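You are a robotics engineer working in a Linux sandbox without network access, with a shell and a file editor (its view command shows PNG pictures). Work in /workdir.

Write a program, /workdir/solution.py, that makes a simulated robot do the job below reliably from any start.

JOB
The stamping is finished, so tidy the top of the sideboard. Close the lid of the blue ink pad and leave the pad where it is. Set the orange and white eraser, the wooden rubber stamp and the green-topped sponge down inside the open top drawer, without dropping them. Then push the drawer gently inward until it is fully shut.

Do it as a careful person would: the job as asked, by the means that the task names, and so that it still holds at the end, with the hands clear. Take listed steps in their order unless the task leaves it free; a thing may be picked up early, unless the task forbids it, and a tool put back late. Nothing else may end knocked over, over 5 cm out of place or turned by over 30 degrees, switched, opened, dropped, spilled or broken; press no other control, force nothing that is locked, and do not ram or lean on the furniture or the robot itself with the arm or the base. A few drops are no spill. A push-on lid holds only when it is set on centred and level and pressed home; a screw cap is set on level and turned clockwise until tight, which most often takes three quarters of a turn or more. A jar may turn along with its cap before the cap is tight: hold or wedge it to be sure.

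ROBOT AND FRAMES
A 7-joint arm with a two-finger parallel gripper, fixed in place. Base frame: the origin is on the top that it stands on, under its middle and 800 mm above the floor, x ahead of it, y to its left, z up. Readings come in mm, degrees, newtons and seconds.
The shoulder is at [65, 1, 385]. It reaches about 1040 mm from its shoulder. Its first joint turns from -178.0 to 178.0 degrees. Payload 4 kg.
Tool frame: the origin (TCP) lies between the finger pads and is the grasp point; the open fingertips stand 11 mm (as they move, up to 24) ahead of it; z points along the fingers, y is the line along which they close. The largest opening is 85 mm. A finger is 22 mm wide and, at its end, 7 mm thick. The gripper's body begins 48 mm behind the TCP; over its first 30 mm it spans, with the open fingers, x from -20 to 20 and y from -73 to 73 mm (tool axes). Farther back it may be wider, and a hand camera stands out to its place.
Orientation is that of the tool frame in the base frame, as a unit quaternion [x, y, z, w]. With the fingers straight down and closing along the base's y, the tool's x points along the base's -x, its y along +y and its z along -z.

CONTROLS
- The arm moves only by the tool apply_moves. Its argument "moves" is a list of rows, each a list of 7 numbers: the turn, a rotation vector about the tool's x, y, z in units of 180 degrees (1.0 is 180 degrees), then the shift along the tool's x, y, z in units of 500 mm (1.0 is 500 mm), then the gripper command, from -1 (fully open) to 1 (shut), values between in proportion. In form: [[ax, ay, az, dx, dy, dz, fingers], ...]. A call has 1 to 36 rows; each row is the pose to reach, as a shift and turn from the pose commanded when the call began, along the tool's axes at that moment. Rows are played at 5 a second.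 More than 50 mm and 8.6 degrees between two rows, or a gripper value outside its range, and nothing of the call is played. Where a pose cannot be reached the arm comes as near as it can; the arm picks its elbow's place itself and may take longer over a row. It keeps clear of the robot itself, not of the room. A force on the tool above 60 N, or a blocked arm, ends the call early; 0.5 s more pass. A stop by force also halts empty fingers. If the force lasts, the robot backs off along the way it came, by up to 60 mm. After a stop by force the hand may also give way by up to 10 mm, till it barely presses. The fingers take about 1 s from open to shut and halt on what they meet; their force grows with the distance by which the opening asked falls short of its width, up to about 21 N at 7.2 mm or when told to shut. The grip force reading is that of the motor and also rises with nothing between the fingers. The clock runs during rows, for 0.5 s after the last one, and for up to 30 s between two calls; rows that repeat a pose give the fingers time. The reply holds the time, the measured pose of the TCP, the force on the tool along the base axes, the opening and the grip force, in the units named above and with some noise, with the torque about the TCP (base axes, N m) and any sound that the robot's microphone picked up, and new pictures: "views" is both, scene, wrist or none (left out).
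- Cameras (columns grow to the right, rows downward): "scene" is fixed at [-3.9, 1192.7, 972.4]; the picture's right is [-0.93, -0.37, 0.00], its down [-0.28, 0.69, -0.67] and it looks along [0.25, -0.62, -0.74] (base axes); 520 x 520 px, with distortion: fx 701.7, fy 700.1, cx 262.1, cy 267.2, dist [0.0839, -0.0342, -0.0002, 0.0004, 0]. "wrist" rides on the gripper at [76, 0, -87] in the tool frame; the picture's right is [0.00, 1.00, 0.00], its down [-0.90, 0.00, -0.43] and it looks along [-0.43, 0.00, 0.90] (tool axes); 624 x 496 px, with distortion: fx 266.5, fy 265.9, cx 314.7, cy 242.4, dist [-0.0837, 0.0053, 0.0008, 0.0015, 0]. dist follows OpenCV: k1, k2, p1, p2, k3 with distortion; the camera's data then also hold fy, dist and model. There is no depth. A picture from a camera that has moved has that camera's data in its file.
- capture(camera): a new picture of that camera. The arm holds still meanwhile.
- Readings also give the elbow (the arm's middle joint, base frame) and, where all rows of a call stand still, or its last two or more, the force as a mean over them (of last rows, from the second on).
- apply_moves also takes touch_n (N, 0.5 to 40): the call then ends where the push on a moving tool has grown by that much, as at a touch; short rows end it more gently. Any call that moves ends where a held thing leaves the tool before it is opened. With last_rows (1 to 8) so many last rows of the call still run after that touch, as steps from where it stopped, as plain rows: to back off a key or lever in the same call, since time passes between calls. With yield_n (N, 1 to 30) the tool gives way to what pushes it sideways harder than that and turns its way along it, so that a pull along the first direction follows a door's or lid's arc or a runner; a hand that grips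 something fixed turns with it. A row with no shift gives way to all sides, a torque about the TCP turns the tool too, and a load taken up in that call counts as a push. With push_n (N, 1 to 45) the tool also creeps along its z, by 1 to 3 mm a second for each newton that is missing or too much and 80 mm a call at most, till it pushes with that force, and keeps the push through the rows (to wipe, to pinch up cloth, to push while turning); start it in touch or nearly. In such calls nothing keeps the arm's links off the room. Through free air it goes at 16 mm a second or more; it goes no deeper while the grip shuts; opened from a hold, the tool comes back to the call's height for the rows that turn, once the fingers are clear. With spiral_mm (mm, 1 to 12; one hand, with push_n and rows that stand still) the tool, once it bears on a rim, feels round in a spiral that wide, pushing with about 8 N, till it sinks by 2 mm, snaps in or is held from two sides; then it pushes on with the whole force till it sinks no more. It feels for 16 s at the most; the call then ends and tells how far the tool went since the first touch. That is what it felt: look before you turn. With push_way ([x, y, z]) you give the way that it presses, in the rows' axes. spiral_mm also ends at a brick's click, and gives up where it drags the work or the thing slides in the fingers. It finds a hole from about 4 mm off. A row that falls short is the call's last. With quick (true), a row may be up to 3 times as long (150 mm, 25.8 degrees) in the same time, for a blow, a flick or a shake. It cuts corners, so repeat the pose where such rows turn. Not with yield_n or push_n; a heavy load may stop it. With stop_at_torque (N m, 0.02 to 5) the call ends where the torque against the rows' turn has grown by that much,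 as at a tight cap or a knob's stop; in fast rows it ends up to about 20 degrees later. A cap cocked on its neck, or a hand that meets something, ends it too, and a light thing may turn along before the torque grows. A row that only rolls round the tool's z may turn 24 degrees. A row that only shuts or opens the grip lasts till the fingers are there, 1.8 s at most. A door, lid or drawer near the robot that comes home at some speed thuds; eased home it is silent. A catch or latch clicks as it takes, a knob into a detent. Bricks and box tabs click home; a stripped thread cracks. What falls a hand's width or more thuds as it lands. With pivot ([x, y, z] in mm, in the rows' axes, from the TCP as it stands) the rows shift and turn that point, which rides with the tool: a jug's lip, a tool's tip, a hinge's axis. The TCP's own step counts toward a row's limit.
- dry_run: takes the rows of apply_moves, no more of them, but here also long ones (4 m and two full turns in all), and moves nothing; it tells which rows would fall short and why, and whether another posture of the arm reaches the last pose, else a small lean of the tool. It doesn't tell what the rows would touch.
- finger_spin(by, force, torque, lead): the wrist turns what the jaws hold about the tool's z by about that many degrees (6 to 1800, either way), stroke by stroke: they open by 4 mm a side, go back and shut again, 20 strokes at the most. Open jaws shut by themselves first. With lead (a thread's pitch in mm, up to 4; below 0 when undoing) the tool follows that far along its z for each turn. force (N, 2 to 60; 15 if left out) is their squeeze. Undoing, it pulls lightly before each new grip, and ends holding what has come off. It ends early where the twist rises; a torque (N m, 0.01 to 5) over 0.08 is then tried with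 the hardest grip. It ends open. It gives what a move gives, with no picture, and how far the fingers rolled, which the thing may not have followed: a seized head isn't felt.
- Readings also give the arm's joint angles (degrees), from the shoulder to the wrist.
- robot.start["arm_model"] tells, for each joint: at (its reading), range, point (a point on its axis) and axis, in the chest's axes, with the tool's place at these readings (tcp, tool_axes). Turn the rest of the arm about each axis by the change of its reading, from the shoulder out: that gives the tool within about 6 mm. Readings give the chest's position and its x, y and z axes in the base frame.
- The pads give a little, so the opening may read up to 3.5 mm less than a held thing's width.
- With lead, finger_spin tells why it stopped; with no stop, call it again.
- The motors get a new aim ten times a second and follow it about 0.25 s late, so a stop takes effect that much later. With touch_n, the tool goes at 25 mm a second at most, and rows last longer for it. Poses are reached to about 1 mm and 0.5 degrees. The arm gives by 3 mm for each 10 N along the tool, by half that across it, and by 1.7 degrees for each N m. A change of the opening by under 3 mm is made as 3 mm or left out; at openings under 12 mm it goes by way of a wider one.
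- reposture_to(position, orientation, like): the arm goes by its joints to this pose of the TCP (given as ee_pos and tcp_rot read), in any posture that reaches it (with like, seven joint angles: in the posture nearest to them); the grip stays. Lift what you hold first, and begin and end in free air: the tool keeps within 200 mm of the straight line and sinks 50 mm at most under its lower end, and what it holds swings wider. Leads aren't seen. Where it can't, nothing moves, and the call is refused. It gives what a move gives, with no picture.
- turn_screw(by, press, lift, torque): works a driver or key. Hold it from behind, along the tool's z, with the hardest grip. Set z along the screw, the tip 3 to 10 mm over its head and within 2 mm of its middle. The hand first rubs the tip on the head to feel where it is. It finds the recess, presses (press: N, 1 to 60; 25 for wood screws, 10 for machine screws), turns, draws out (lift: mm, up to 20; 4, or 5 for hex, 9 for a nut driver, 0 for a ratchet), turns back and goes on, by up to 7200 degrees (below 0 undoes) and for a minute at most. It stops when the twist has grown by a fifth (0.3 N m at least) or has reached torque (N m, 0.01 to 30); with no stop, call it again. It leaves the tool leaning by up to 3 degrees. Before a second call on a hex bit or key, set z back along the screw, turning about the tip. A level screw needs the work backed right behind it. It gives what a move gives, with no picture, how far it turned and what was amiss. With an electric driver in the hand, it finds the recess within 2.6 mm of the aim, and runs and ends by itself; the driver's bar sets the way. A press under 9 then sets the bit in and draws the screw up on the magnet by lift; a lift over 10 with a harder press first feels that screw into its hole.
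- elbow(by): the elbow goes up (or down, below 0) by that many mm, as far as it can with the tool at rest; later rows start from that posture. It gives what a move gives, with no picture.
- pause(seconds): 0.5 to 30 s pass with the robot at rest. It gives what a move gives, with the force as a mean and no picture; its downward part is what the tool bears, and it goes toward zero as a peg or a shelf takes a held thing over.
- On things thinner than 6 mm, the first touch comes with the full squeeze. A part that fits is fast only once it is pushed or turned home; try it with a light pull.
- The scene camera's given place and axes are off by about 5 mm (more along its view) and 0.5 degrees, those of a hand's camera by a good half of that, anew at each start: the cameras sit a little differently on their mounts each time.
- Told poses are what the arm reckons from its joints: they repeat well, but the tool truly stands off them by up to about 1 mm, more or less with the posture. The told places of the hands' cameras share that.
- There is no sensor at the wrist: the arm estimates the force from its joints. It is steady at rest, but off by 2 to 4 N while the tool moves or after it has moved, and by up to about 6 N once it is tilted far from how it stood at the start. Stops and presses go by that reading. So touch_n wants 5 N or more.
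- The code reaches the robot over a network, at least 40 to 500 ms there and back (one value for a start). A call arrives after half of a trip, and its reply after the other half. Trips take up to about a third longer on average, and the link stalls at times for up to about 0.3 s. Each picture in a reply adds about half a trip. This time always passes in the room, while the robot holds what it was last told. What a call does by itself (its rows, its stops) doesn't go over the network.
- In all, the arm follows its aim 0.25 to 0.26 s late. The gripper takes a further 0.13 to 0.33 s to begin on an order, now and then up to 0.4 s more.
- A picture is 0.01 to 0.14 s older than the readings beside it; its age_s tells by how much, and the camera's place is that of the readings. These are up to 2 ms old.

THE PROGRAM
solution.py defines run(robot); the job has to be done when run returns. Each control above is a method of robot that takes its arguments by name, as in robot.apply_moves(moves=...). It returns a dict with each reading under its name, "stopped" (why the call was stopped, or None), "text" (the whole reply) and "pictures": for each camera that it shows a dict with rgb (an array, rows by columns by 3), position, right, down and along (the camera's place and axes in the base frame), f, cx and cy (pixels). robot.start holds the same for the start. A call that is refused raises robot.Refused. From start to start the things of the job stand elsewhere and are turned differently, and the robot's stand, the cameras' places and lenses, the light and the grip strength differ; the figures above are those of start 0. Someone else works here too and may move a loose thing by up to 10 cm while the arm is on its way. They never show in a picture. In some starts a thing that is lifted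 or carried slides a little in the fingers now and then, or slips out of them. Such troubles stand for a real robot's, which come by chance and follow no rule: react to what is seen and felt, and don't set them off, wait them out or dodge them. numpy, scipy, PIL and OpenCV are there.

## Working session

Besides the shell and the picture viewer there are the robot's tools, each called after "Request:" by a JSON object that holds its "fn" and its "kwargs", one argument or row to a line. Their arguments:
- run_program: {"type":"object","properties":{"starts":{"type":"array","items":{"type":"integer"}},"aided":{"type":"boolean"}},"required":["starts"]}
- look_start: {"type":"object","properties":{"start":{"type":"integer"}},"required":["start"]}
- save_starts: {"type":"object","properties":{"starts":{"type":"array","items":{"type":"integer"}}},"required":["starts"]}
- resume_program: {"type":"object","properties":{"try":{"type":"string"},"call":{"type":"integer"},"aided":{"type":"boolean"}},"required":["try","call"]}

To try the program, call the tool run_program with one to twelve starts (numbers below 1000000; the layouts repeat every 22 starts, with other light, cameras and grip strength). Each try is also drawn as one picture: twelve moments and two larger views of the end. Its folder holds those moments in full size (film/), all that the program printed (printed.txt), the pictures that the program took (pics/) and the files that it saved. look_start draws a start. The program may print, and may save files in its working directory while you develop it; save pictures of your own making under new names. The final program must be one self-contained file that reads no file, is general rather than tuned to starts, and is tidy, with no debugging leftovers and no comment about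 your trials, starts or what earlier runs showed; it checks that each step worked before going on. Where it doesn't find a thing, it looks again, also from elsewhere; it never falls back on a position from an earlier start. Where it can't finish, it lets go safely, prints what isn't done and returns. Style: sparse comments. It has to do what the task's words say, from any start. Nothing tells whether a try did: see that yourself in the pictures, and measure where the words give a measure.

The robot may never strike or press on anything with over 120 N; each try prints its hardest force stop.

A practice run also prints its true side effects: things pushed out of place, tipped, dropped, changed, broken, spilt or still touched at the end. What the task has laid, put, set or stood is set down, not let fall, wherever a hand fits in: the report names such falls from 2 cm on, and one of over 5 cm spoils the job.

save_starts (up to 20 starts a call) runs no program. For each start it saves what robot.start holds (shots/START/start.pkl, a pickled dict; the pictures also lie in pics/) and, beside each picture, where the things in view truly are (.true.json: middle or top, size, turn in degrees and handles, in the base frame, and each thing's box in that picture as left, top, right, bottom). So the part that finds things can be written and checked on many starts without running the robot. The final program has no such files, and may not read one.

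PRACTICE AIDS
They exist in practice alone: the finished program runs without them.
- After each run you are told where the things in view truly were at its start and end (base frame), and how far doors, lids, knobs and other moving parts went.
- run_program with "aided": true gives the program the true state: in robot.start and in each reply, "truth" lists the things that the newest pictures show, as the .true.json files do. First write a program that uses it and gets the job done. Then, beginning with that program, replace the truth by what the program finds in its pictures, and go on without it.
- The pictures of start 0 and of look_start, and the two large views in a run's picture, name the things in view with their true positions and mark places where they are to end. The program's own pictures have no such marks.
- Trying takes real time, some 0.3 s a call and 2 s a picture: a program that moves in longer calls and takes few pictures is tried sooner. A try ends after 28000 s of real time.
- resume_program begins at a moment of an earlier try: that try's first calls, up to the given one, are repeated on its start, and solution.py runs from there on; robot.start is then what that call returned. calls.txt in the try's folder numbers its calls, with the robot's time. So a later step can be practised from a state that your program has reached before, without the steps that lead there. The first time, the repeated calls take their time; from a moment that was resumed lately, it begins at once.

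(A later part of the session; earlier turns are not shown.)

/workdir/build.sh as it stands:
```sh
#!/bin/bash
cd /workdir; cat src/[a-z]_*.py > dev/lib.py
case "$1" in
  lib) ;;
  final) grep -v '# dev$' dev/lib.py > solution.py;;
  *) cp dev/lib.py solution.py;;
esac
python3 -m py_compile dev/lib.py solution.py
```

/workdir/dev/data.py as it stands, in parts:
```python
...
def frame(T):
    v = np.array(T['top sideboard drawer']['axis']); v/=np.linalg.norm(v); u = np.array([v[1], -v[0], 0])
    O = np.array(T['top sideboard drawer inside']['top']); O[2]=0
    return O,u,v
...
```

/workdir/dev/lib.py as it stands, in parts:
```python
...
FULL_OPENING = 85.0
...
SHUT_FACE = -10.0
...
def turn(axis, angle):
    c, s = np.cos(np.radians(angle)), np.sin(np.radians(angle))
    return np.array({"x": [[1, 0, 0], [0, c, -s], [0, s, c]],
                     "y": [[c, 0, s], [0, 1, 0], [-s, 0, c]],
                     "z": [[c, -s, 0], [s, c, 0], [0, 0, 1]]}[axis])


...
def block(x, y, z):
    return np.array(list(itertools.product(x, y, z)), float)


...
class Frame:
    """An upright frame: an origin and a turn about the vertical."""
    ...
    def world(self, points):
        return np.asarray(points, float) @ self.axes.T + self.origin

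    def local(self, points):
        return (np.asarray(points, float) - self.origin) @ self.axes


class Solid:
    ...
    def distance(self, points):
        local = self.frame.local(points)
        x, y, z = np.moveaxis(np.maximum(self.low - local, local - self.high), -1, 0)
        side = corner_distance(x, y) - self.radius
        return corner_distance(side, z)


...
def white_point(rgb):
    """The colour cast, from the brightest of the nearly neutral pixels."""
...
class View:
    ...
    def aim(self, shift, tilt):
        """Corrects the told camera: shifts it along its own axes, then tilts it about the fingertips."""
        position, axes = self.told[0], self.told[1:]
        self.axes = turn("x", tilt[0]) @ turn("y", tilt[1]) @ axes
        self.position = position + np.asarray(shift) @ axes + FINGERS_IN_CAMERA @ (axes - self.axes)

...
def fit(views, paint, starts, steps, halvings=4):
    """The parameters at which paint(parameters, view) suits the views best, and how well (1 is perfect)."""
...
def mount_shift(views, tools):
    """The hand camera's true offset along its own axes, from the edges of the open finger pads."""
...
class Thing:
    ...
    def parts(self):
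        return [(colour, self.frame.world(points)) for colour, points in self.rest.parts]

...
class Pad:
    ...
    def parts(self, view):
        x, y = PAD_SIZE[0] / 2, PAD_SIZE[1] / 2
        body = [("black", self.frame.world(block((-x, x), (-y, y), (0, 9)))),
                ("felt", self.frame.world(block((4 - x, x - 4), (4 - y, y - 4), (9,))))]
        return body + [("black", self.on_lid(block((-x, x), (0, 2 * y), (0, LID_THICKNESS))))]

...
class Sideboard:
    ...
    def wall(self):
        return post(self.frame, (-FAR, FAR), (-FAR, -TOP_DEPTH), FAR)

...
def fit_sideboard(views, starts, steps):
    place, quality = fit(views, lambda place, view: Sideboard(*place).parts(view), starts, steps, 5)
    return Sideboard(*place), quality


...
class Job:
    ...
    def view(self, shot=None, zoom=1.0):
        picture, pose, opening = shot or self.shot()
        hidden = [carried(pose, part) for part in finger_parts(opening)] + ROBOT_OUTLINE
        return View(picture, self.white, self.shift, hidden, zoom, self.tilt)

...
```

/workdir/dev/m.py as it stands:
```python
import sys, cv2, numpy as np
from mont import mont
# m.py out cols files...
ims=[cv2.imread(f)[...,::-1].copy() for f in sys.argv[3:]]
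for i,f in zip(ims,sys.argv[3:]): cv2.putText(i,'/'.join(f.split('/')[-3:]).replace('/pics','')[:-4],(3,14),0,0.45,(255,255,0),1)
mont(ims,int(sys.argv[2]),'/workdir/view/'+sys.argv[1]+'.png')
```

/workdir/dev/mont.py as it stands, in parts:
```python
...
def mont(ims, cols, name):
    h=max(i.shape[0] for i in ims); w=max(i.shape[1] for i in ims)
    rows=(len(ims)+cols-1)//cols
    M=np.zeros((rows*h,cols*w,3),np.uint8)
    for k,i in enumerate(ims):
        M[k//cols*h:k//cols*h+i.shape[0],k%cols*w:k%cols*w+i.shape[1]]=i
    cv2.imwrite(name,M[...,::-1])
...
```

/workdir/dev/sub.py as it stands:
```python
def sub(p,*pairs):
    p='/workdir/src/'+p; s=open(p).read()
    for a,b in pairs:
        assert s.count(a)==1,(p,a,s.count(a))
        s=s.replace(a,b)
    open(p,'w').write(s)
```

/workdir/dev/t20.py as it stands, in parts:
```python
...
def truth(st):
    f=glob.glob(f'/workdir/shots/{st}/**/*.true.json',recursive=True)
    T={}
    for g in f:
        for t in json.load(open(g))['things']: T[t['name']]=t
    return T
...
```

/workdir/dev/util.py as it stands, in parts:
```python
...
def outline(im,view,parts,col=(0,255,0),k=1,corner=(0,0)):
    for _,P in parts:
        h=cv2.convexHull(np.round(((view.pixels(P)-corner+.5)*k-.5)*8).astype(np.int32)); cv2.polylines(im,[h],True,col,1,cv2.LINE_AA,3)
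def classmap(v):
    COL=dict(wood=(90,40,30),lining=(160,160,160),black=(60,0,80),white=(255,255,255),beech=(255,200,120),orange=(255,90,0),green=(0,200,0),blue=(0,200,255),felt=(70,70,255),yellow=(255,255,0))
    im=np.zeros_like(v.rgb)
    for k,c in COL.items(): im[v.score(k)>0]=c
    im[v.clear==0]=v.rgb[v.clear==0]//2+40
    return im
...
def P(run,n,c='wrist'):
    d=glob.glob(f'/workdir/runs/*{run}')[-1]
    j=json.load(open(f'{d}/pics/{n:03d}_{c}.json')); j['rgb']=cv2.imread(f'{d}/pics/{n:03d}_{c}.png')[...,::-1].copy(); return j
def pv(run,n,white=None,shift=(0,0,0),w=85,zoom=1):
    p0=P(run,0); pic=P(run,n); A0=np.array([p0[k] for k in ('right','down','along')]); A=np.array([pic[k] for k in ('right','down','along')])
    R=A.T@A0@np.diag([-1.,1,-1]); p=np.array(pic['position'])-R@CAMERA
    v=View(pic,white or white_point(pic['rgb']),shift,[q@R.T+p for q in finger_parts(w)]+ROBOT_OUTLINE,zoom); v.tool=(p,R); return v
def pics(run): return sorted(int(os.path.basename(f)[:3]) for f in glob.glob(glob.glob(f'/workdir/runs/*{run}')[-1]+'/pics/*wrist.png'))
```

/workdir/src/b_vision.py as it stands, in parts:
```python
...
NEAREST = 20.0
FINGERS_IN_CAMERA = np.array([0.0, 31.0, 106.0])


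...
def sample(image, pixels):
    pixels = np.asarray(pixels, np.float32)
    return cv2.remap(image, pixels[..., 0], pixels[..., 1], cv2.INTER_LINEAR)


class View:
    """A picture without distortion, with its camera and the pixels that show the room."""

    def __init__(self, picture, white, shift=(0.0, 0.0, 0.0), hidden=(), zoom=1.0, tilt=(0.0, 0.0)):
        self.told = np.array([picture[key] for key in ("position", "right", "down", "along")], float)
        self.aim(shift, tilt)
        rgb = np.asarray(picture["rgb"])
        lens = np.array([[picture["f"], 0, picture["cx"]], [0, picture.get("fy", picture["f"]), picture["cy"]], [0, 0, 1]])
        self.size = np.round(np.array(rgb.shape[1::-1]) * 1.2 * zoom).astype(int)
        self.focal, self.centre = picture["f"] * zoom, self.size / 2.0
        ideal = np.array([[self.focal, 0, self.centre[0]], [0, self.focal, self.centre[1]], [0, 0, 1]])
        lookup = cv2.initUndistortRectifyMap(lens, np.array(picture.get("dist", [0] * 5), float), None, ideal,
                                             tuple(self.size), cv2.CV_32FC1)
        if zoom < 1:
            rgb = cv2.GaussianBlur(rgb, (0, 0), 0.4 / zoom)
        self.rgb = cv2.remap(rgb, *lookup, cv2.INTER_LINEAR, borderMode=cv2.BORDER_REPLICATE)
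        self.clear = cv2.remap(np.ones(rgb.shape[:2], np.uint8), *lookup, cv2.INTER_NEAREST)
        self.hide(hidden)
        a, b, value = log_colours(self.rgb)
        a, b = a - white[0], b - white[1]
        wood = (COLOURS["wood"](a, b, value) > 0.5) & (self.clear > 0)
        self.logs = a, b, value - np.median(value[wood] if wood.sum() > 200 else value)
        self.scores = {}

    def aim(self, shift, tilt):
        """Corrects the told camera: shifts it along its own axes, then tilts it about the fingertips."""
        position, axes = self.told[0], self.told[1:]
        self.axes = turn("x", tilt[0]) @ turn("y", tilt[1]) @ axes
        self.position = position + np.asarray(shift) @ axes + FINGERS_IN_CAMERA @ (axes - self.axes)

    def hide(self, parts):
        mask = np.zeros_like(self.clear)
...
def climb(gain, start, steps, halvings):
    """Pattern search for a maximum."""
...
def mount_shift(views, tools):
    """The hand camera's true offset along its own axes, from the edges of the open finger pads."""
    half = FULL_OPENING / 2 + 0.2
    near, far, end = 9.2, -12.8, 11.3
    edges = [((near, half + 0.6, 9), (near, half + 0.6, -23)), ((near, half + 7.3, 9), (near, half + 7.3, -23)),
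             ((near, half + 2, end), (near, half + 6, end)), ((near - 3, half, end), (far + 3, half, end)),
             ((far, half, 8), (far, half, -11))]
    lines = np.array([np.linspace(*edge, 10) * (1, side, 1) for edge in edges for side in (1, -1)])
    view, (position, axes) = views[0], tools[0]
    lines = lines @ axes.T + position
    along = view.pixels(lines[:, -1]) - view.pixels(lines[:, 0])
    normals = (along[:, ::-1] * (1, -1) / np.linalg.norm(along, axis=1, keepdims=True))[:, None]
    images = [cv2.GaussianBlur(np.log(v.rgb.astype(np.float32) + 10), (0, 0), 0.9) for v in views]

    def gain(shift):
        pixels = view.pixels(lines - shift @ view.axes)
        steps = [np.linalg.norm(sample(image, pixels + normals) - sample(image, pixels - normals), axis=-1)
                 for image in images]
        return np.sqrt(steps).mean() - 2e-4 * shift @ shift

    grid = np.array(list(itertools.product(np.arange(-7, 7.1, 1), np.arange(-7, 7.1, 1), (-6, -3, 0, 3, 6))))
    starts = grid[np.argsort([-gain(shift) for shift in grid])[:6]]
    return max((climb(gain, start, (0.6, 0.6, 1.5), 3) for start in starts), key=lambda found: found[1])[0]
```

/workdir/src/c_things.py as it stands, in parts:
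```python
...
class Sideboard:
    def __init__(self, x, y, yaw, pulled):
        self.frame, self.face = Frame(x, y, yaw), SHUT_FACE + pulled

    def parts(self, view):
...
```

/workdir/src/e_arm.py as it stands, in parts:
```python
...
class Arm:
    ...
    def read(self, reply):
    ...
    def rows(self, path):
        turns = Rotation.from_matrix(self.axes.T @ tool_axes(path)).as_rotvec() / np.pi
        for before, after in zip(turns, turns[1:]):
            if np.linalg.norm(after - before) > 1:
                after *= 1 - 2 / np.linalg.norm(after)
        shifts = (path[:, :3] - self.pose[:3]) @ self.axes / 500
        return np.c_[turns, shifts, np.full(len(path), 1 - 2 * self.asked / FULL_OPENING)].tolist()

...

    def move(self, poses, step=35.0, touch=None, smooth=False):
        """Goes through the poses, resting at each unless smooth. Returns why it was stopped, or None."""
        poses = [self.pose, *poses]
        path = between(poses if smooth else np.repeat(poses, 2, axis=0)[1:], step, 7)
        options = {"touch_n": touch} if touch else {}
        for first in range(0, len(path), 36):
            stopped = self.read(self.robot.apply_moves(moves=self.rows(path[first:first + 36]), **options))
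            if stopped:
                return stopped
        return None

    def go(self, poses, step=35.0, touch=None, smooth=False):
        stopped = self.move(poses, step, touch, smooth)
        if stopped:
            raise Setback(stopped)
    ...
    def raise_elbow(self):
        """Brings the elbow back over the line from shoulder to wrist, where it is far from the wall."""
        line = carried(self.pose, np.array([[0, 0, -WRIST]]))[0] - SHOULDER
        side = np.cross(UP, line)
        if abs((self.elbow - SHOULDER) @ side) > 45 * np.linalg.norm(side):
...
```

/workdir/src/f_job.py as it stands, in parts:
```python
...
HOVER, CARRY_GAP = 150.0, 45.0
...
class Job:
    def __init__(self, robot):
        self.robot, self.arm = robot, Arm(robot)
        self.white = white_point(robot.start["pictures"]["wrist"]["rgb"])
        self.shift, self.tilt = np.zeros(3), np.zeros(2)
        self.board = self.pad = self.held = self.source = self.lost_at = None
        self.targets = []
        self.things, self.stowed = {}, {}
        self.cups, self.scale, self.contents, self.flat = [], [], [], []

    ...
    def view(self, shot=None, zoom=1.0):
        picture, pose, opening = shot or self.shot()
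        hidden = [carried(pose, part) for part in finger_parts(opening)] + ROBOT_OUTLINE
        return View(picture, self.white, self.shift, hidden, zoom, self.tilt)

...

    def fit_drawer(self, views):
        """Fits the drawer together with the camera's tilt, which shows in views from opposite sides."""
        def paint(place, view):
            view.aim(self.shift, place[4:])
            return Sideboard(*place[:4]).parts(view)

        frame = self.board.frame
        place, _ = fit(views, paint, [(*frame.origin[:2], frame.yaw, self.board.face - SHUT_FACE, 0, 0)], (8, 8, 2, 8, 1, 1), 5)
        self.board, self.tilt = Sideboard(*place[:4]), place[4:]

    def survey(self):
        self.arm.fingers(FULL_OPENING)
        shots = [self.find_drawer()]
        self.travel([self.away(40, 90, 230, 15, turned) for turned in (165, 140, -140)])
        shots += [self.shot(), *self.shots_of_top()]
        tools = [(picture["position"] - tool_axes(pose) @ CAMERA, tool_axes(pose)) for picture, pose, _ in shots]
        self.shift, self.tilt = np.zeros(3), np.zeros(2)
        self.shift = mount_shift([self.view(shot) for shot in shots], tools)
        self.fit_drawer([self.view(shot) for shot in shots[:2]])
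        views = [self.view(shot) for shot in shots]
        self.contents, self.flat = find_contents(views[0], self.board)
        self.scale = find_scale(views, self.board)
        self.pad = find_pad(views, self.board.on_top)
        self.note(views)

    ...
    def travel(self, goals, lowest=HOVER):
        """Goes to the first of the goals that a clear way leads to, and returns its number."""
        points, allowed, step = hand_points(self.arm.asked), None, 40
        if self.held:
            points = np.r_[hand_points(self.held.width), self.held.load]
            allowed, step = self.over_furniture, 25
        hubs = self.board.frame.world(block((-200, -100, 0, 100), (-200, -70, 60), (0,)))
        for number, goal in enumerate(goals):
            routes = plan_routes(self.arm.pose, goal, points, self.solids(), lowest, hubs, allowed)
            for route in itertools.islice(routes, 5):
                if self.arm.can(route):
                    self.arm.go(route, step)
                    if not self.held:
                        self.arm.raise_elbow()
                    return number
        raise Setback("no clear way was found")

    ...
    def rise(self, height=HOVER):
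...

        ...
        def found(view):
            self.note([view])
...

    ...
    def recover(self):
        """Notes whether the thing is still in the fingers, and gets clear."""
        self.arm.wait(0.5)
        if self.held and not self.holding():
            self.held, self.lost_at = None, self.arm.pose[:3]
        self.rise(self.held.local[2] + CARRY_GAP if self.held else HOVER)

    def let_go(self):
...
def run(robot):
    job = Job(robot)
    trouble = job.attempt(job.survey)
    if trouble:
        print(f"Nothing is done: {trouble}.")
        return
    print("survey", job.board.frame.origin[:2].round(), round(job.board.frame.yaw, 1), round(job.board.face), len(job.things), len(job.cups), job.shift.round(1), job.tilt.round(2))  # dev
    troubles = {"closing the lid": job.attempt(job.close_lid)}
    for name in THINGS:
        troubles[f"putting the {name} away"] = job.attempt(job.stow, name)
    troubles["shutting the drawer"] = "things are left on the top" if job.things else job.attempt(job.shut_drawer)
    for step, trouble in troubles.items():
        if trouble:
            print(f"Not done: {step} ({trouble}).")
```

Request:
{"fn": "resume_program", "kwargs": {
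  "try": "runs/014_start118",
  "call": 35
}}

```text
start 118: the program ran to its end; ended at 101 s after 17 calls; force stops 0; side effects: none; picture: runs/016_start118/film.png
truly, at the start (base frame, mm): ink pad lid middle [573.0, 318.0, 40.0], turned to 110.2 degrees (shut 0.0, open 180.0); eraser middle [151.0, 189.0, 6.0], turned -168.0 degrees; top sideboard drawer inside top [285.0, 493.0, -224.0], turned -135.0 degrees; rubber stamp middle [511.0, 480.0, 39.0], turned 16.0 degrees; sponge middle [338.0, 240.0, 16.0]; top sideboard drawer middle [244.0, 534.0, -170.0], slid to 220.0 (shut 0.0, open 308.0)
truly, at the end (base frame, mm): ink pad lid middle [535.0, 356.0, 13.0], turned to -0.0 degrees (shut 0.0, open 180.0); eraser middle [151.0, 189.0, 6.0], turned -168.0 degrees; top sideboard drawer inside top [285.0, 493.0, -224.0], turned -135.0 degrees; rubber stamp middle [511.0, 480.0, 39.0], turned 16.0 degrees; sponge middle [338.0, 240.0, 16.0]; top sideboard drawer middle [244.0, 534.0, -170.0], slid to 220.0 (shut 0.0, open 308.0); mug middle [443.0, 123.0, 48.0], turned -165.0 degrees; tumbler middle [549.0, 215.0, 46.0], turned -135.0 degrees
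truly, parts that move: ink pad lid turns from 0 (shut) to 180 (open) degrees: 110.2 at the start, -0 to 110.2 on the way, -0 at the end; top sideboard drawer slides from 0 (shut) to 308 (open) mm: 220 at the start, 220 to 220 on the way, 220 at the end; letter scale tare button slides from 0 (shut) to 2 (open) mm: -0 at the start, -0 to -0 on the way, -0 at the end
[544. 314. 190.   0.  25.  -0.] [158. 190. 190. 192.  22.   0.] [-236. -133.  704.] [ 54.  40.  19. 100.  11.  22. -50.]
[517. 304. 190.  14.  25.  -0.] [-260. -163.  725.] [ 48.  36.  12. 109.  15.  14. -40.] None
[489. 297. 190.  27.  25.   0.] [-282. -202.  739.] [ 38.  33.   2. 115.  20.   8. -28.] None
[462. 287. 191.  41.  25.  -0.] [-305. -244.  746.] [ 26.  31. -10. 120.  25.   5. -18.] None
[433. 279. 190.  55.  24.   0.] [-326. -295.  743.] [ 12.  32. -24. 123.  31.   6.  -6.] None
[407. 269. 190.  69.  24.  -0.] [-349. -342.  735.] [ -1.  34. -38. 125.  36.   9.   5.] None
  elbow [-338. -297.  748.] [ 10.  31. -23. 125. -25.   8.  64.] time: 86.1
ee_pos: [406.3, 269.9, 190.3]
tcp_rot: [0.808, 0.551, 0.172, -0.115]
ft_force: [0.1, 0.1,
[379. 260. 190.  83.  24.  -0.] [-354. -327.  743.] [  1.  32. -31. 126. -18.  12.  74.] None
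  elbow [-346. -301.  750.] [  7.  30. -22. 126. -38.  15.  93.] time: 89.2
ee_pos: [378.9, 260.3, 190.4]
tcp_rot: [0.736, 0.644, 0.158, -0.136]
ft_force: [-0.7, 0.9
[351. 252. 190.  96.  23.   0.] [-350. -306.  750.] [  6.  30. -23. 126. -31.  21. 100.] None
  elbow [-339. -274.  756.] [ 15.  28. -11. 126. -44.  25. 112.] time: 92.0
ee_pos: [351.0, 251.7, 190.0]
tcp_rot: [0.655, 0.728, 0.134, -0.15]
ft_force: [-0.2, 1.3,
[323. 243. 190. 110.  23.  -1.] [-342. -276.  757.] [ 14.  28. -11. 127. -40.  29. 122.] None
[296. 234. 191. 124.  23.   0.] [-339. -276.  756.] [ 14.  28. -12. 126. -32.  34. 126.] None
[268. 225. 190. 137.  23.  -0.] [-339. -276.  756.] [ 14.  28. -14. 127. -26.  36. 132.] None
[241. 216. 190. 151.  22.   0.] [-336. -267.  756.] [ 17.  28. -16. 127. -20.  39. 136.] None
[212. 208. 190. 164.  23.  -0.] [-332. -257.  757.] [ 20.  28. -17. 128. -15.  40. 141.] None
[186. 199. 190. 179.  22.  -0.] [-331. -245.  759.] [ 24.  27. -20. 130. -10.  41. 144.] None
[158. 190. 190. 192.  22.   0.] [-327. -230.  760.] [ 28.  27. -22. 131.  -4.  41. 146.] None
```

```bash
cd /workdir/dev; python3 - <<'E'
from sub import sub
sub('e_arm.py',
('''    def move(self, poses, step=35.0, touch=None, smooth=False):
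        """Goes through the poses, resting at each unless smooth. Returns why it was stopped, or None."""
''','''    def move(self, poses, step=35.0, touch=None, smooth=False, wall=None):
        """Goes through the poses, resting at each unless smooth. Returns why it was stopped, or None.

        The elbow can swing out as the hand turns, so beside a wall it is checked the oftener the nearer it is.
        """
'''),
('''        for first in range(0, len(path), 36):
            stopped = self.read(self.robot.apply_moves(moves=self.rows(path[first:first + 36]), **options))
            if stopped:
                return stopped
        return None

    def go(self, poses, step=35.0, touch=None, smooth=False):
        stopped = self.move(poses, step, touch, smooth)
''','''        while len(path):
            count = int(np.clip((wall.distance(self.elbow) - 70) / 28, 2, 36)) if wall else 36
            stopped = self.read(self.robot.apply_moves(moves=self.rows(path[:count]), **options))
            if stopped:
                return stopped
            path = path[count:]
            if wall:
                self.closest = min(getattr(self, "closest", 999), wall.distance(self.elbow))  # dev
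                self.raise_elbow()
        return None

    def go(self, poses, step=35.0, **options):
        stopped = self.move(poses, step, **options)
'''))
sub('f_job.py',
('''                    self.arm.go(route, step)
                    if not self.held:
                        self.arm.raise_elbow()
''','''                    self.arm.go(route, step, wall=self.board.wall())
'''),
('''        self.rise(self.held.local[2] + CARRY_GAP if self.held else HOVER)
''','''        self.arm.raise_elbow()
        self.rise(self.held.local[2] + CARRY_GAP if self.held else HOVER)
'''),
('''    for step, trouble in troubles.items():
''','''    print("elbow", round(job.arm.closest))  # dev
    for step, trouble in troubles.items():
'''))
E
cd ..; ./build.sh; cd dev; head -22 ../runs/014_start116/calls.txt | tr '\n' ';'; cat > t23.py <<'E'
from t20 import *
ims=[]
for run in sys.argv[1:]:
    n=pics(run)[1:]
    print(run,n[:7])
E
python3 t23.py 014_start116 014_start110; cd ..; python3 dev/m.py a 3 $(ls runs/014_start116/pics/*wrist.png | sed -n 2,7p)
```

```text
1 1.4 s apply_moves;2 2.2 s dry_run;3 8.9 s apply_moves;4 9.3 s capture;5 10.2 s dry_run;6 16.9 s apply_moves;7 20.8 s elbow;8 21.2 s capture;9 21.9 s dry_run;10 28.9 s apply_moves;11 30.6 s elbow;12 31.1 s capture;13 31.8 s dry_run;14 34.7 s apply_moves;15 35.2 s capture;16 41.8 s apply_moves;17 42.4 s dry_run;18 46.2 s apply_moves;19 46.6 s capture;20 50.1 s apply_moves;21 50.5 s dry_run;22 56.5 s apply_moves;014_start116 [5, 10, 16, 20, 25, 32, 45]
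014_start110 [6, 11, 15, 18, 23, 28, 41]
```

View /workdir/view/a.png

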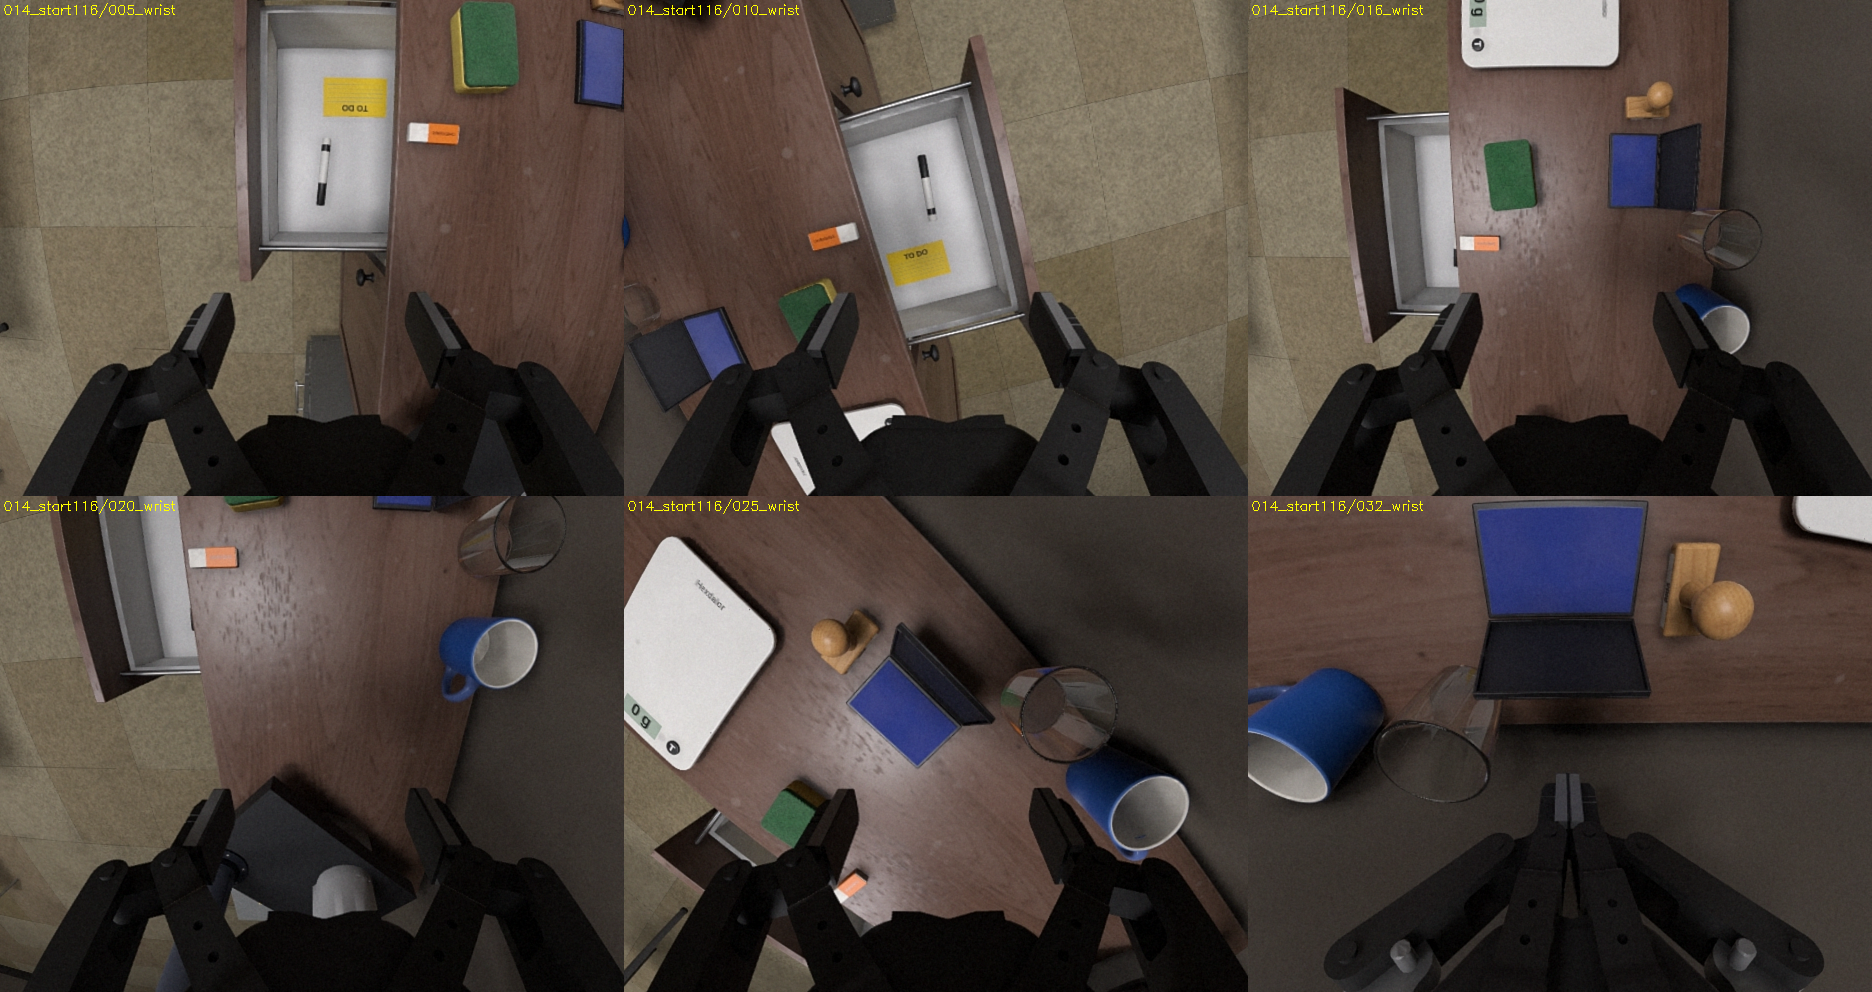

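```bash
cd /workdir/dev; cat > t24.py <<'E'
from t20 import *
ims=[]
for run in sys.argv[1:]:
    n=pics(run)[1:5]
    white=white_point(P(run,n[0])['rgb'])
    vs=[pv(run,k,white) for k in n]
    sh=mount_shift(vs,[v.tool for v in vs])
    singles=[mount_shift([v],[v.tool]).round(1).tolist() for v in vs]
    T=truth(int(run.split('start')[1])%22)
    d=T['top sideboard drawer inside']; yaw=d['yaw']+180
    c=d['top']; F=Frame(c[0],c[1],yaw); F=Frame(*F.world((0,-20,0))[:2],yaw)
    vs=[pv(run,k,white,sh) for k in n]
    print(run,'shift',sh.round(1),singles)
    for v in vs[:2]:
        b,q=fit_sideboard([v],[(*F.origin[:2],F.yaw,220)],(10,6,2,8))
        print('   single',F.local(b.frame.origin)[:2].round(1),round(b.frame.yaw-F.yaw,2),round(b.face),round(q,2))
    def paint(place, view):
        view.aim(sh, place[4:]); return Sideboard(*place[:4]).parts(view)
    for off in ((0,0),(-12,0),(12,5)):
        pl,q=fit(vs[:2],paint,[(*F.world((*off,0))[:2],F.yaw,220,0,0)],(8,8,2,8,1,1),5)
        print('   joint',F.local((*pl[:2],0))[:2].round(1),round(pl[2]-F.yaw,2),round(pl[3]),pl[4:].round(2),round(q,4))
    if run==sys.argv[1]:
        for v in vs[:2]:
            v.aim(sh,(0,0)); im=v.rgb.copy(); outline(im,v,Sideboard(*F.origin[:2],F.yaw,220).parts(v)); ims+=[im,classmap(v)]
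mont(ims,2,'/workdir/view/a.png')
E
python3 t24.py 014_start116 014_start110 014_start120 014_start117
```

```text
014_start116 shift [-2.5 -4.8 -6.4] [[-2.4, -4.7, -6.4], [-2.5, -4.8, -6.6], [-2.5, -4.9, -6.4], [-2.5, -4.9, -6.2]]
   single [-0.1 -0.1] 0.12 209 0.73
   single [-0.4 -2.2] 0.0 209 0.82
   joint [ 1.1 -1.8] 0.12 220 [ 0.25 -0.19] 0.7709
   joint [-7.2 -0.9] 0.31 221 [-1.12 -0.03] 0.7632
   joint [ 7.9 -1.5] 0.31 218 [ 1.06 -0.31] 0.7694
014_start110 shift [-0.2  1.8  8.8] [[2.3, 0.7, 2.2], [-0.1, 2.7, 8.4], [2.4, 0.8, 2.1], [-0.2, 1.8, 8.6]]
   single [-1.1 -1.1] -0.38 210 0.76
   single [-1.1  0.6] -0.44 210 0.83
   joint [-0.4 -0.4] -0.25 220 [0.12 0.25] 0.7923
   joint [-1.7 -0.4] -0.38 220 [0.   0.25] 0.7956
   joint [-1.8 -0.3] -0.38 220 [0.   0.25] 0.796
014_start120 shift [-0.9 -0.2  2.2] [[-1.1, -0.0, 2.6], [-0.9, -0.0, 2.6], [-0.9, -0.3, 2.1], [-1.0, -0.3, 1.9]]
   single [ 4.  -2.7] -0.06 210 0.77
   single [-1.1 -1.1] -0.25 210 0.84
   joint [ 1.2 -1.9] -0.25 220 [0.34 0.09] 0.8038
   joint [-2.3 -1.2] -0.44 220 [-0.12  0.12] 0.7979
   joint [ 1.  -3.1] -0.25 221 [0.38 0.12] 0.7977
014_start117 shift [ 1.7 -1.4  1.5] [[1.7, -1.4, 1.5], [1.6, -1.3, 1.5], [1.8, -1.1, 1.3], [1.7, -1.7, 1.7]]
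   single [-1.2 -2.5] 0.06 209 0.71
   single [-1.2 -0.4] 0.0 210 0.81
   joint [-1.8 -1.8] -0.12 220 [0.   0.22] 0.7546
   joint [-1.7 -1.8] -0.12 220 [0.   0.22] 0.7547
   joint [-2.  -1.5] -0.12 220 [0.   0.25] 0.7553
```

View /workdir/view/a.png

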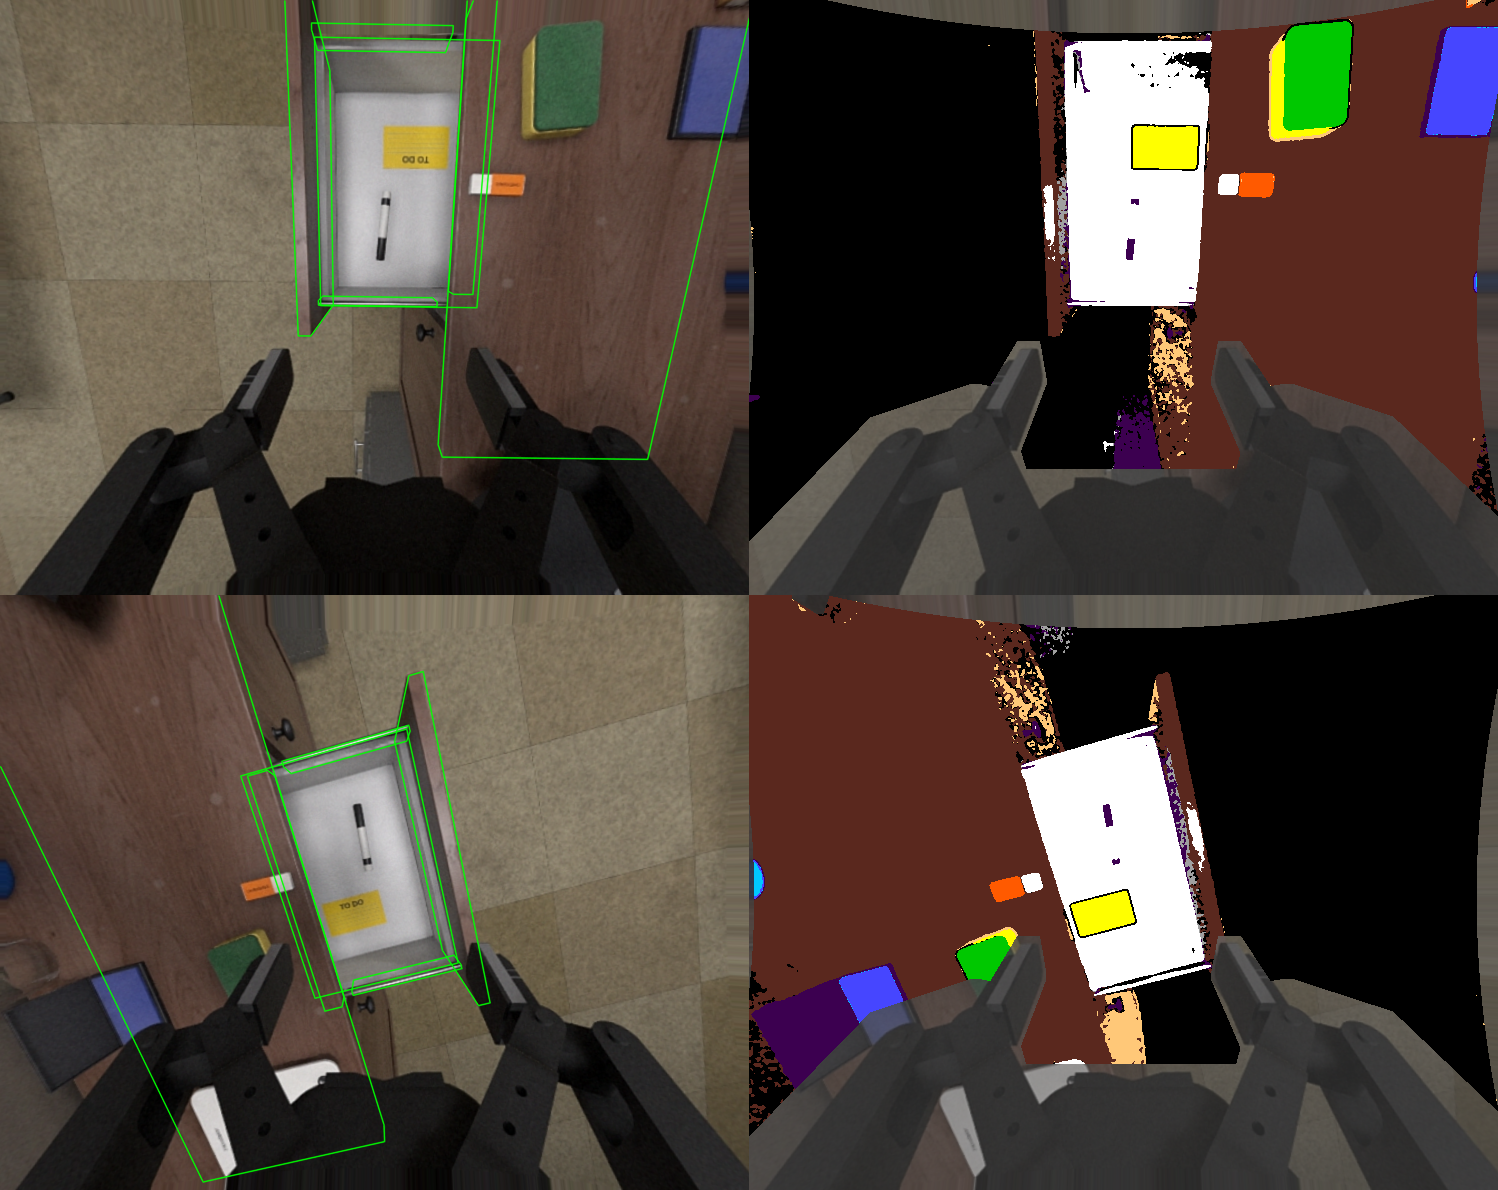

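```bash
cd /workdir/dev; python3 - <<'E'
from sub import sub
sub('b_vision.py',
('''hidden=(), zoom=1.0, tilt=(0.0, 0.0)):
        self.told = np.array([picture[key] for key in ("position", "right", "down", "along")], float)
        self.aim(shift, tilt)
''','''hidden=(), zoom=1.0):
        self.axes = np.array([picture[key] for key in ("right", "down", "along")], float)
        self.position = np.array(picture["position"], float) + np.asarray(shift) @ self.axes
'''),
('''    def aim(self, shift, tilt):
        """Corrects the told camera: shifts it along its own axes, then tilts it about the fingertips."""
        position, axes = self.told[0], self.told[1:]
        self.axes = turn("x", tilt[0]) @ turn("y", tilt[1]) @ axes
        self.position = position + np.asarray(shift) @ axes + FINGERS_IN_CAMERA @ (axes - self.axes)

''',''),
('''FINGERS_IN_CAMERA = np.array([0.0, 31.0, 106.0])
''',''))
s=open('../src/f_job.py').read()
a=s.index('    def fit_drawer'); b=s.index('    def survey(self):')
open('../src/f_job.py','w').write(s[:a]+s[b:])
sub('f_job.py',
('''        self.white = white_point(robot.start["pictures"]["wrist"]["rgb"])
        self.shift, self.tilt = np.zeros(3), np.zeros(2)
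''','''        self.white, self.shift = white_point(robot.start["pictures"]["wrist"]["rgb"]), np.zeros(3)
'''),
(', hidden, zoom, self.tilt)',', hidden, zoom)'),
('''        self.shift, self.tilt = np.zeros(3), np.zeros(2)
        self.shift = mount_shift([self.view(shot) for shot in shots], tools)
        self.fit_drawer([self.view(shot) for shot in shots[:2]])
        views = [self.view(shot) for shot in shots]
''','''        self.shift = mount_shift([View(picture, self.white) for picture, _, _ in shots], tools)
        views = [self.view(shot) for shot in shots]
        rough = (*self.board.frame.origin[:2], self.board.frame.yaw, self.board.face - SHUT_FACE)
        places = [fit_sideboard([view], [rough], (10, 6, 2, 8))[0].place for view in views[:2]]
        self.board = Sideboard(*np.mean(places, axis=0))
'''),
(', job.shift.round(1), job.tilt.round(2))',', job.shift.round(1))'))
sub('c_things.py',('''        self.frame, self.face = Frame(x, y, yaw), SHUT_FACE + pulled
''','''        self.place, self.frame, self.face = (x, y, yaw, pulled), Frame(x, y, yaw), SHUT_FACE + pulled
'''))
sub('f_job.py',('''        rough = (*self.board.frame.origin[:2], self.board.frame.yaw, self.board.face - SHUT_FACE)
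        places = [fit_sideboard([view], [rough], (10, 6, 2, 8))''','''        places = [fit_sideboard([view], [self.board.place], (10, 6, 2, 8))'''))
E
cd ..; ./build.sh lib; cd dev; cat > t25.py <<'E'
from t20 import *
import time
def optima(views,tools):
    half = FULL_OPENING / 2 + 0.2
    near, far, end = 9.2, -12.8, 11.3
    edges = [((near, half + 0.6, 9), (near, half + 0.6, -23)), ((near, half + 7.3, 9), (near, half + 7.3, -23)),
             ((near, half + 2, end), (near, half + 6, end)), ((near - 3, half, end), (far + 3, half, end)),
             ((far, half, 8), (far, half, -11))]
    lines = np.array([np.linspace(*edge, 10) * (1, side, 1) for edge in edges for side in (1, -1)])
    view, (position, axes) = views[0], tools[0]
    lines = lines @ axes.T + position
    along = view.pixels(lines[:, -1]) - view.pixels(lines[:, 0])
    normals = (along[:, ::-1] * (1, -1) / np.linalg.norm(along, axis=1, keepdims=True))[:, None]
    images = [cv2.GaussianBlur(np.log(v.rgb.astype(np.float32) + 10), (0, 0), 0.9) for v in views]
    def gain(shift):
        pixels = view.pixels(lines - shift @ view.axes)
        steps = [np.linalg.norm(sample(image, pixels + normals) - sample(image, pixels - normals), axis=-1) for image in images]
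        return np.sqrt(steps).mean() - 2e-4*0 * shift @ shift
    grid = block(np.arange(-8, 8.1, 1), np.arange(-8, 8.1, 1), np.arange(-14,14.1,2))
    starts = grid[np.argsort([-gain(shift) for shift in grid])[:25]]
    out=[]
    for s,g in sorted((climb(gain, start, (0.5, 0.5, 1), 3) for start in starts), key=lambda found: -found[1]):
        if all(np.linalg.norm((s-o)*(1,1,.5))>1.5 for o,_ in out): out.append((s,g))
    return out
for run in sys.argv[1:]:
    n=pics(run)[1:5 if '014' in run else 4]
    vs=[pv(run,k,(0,0)) for k in n]; t=time.time()
    print(run,[(s.round(1).tolist(),round(float(g),3)) for s,g in optima(vs,[v.tool for v in vs])[:3]],round(time.time()-t,1))
E
python3 t25.py 010_start11{0,1,2,3,4,5} 009_start100 014_start1{10,16,17,18,19,20}
```

```text
010_start110 [([-0.2, 1.7, 9.0], 0.702), ([2.2, 0.7, 2.5], 0.616), ([1.1, 1.1, 5.9], 0.55)] 0.4
010_start111 [([-0.5, -2.0, -1.5], 0.762), ([1.9, -3.2, -8.2], 0.655), ([-0.5, 0.2, -1.5], 0.653)] 0.4
010_start112 [([0.4, -2.9, 0.0], 0.71), ([2.8, -4.3, -6.5], 0.634), ([2.0, -3.9, -4.0], 0.596)] 0.4
010_start113 [([-3.8, 1.5, 4.5], 0.676), ([-3.9, 3.4, 4.5], 0.604), ([-1.6, 0.3, -1.8], 0.592)] 0.4
010_start114 [([-1.0, -2.7, 1.0], 0.738), ([1.2, -4.3, -4.8], 0.666), ([-1.1, -0.6, 1.2], 0.651)] 0.4
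010_start115 [([1.2, -0.4, -5.1], 0.738), ([3.8, -1.5, -12.2], 0.652), ([4.7, -1.9, -14.8], 0.614)] 0.4
009_start100 [([1.2, 2.2, 3.1], 0.727), ([3.8, 1.1, -3.5], 0.651), ([4.8, 0.9, -6.1], 0.597)] 0.4
014_start110 [([-0.2, 1.9, 8.8], 0.69), ([2.3, 0.8, 2.2], 0.594), ([0.1, -0.2, 14.0], 0.545)] 0.5
014_start116 [([-2.5, -4.8, -6.5], 0.725), ([-0.2, -6.2, -13.4], 0.627), ([-1.0, -5.8, -10.8], 0.579)] 0.5
014_start117 [([1.7, -1.4, 1.5], 0.712), ([4.2, -2.7, -5.1], 0.6), ([-0.7, -3.1, -4.5], 0.558)] 0.5
014_start118 [([-0.8, -0.4, -0.8], 0.705), ([1.6, -1.6, -7.4], 0.596)] 0.5
014_start119 [([-0.4, 0.3, 1.1], 0.746), ([2.0, -0.8, -5.2], 0.656), ([-0.4, 2.6, 1.0], 0.654)] 0.5
014_start120 [([-0.9, -0.2, 2.2], 0.681), ([1.6, -1.3, -4.8], 0.568)] 0.5
```

```bash
cd /workdir/dev; python3 - <<'E'
from sub import sub
sub('b_vision.py',
('''np.sqrt(steps).mean() - 2e-4 * shift @ shift''','''np.sqrt(steps).mean()'''),
('''    grid = np.array(list(itertools.product(np.arange(-7, 7.1, 1), np.arange(-7, 7.1, 1), (-6, -3, 0, 3, 6))))
    starts = grid[np.argsort([-gain(shift) for shift in grid])[:6]]
    return max((climb(gain, start, (0.6, 0.6, 1.5), 3)''','''    grid = block(range(-10, 11), range(-10, 11), range(-16, 17, 2))
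    starts = grid[np.argsort([-gain(shift) for shift in grid])[:25]]
    return max((climb(gain, start, (0.5, 0.5, 1), 3)'''))
E
cd ..; ./build.sh
```

```text
(no output)
```

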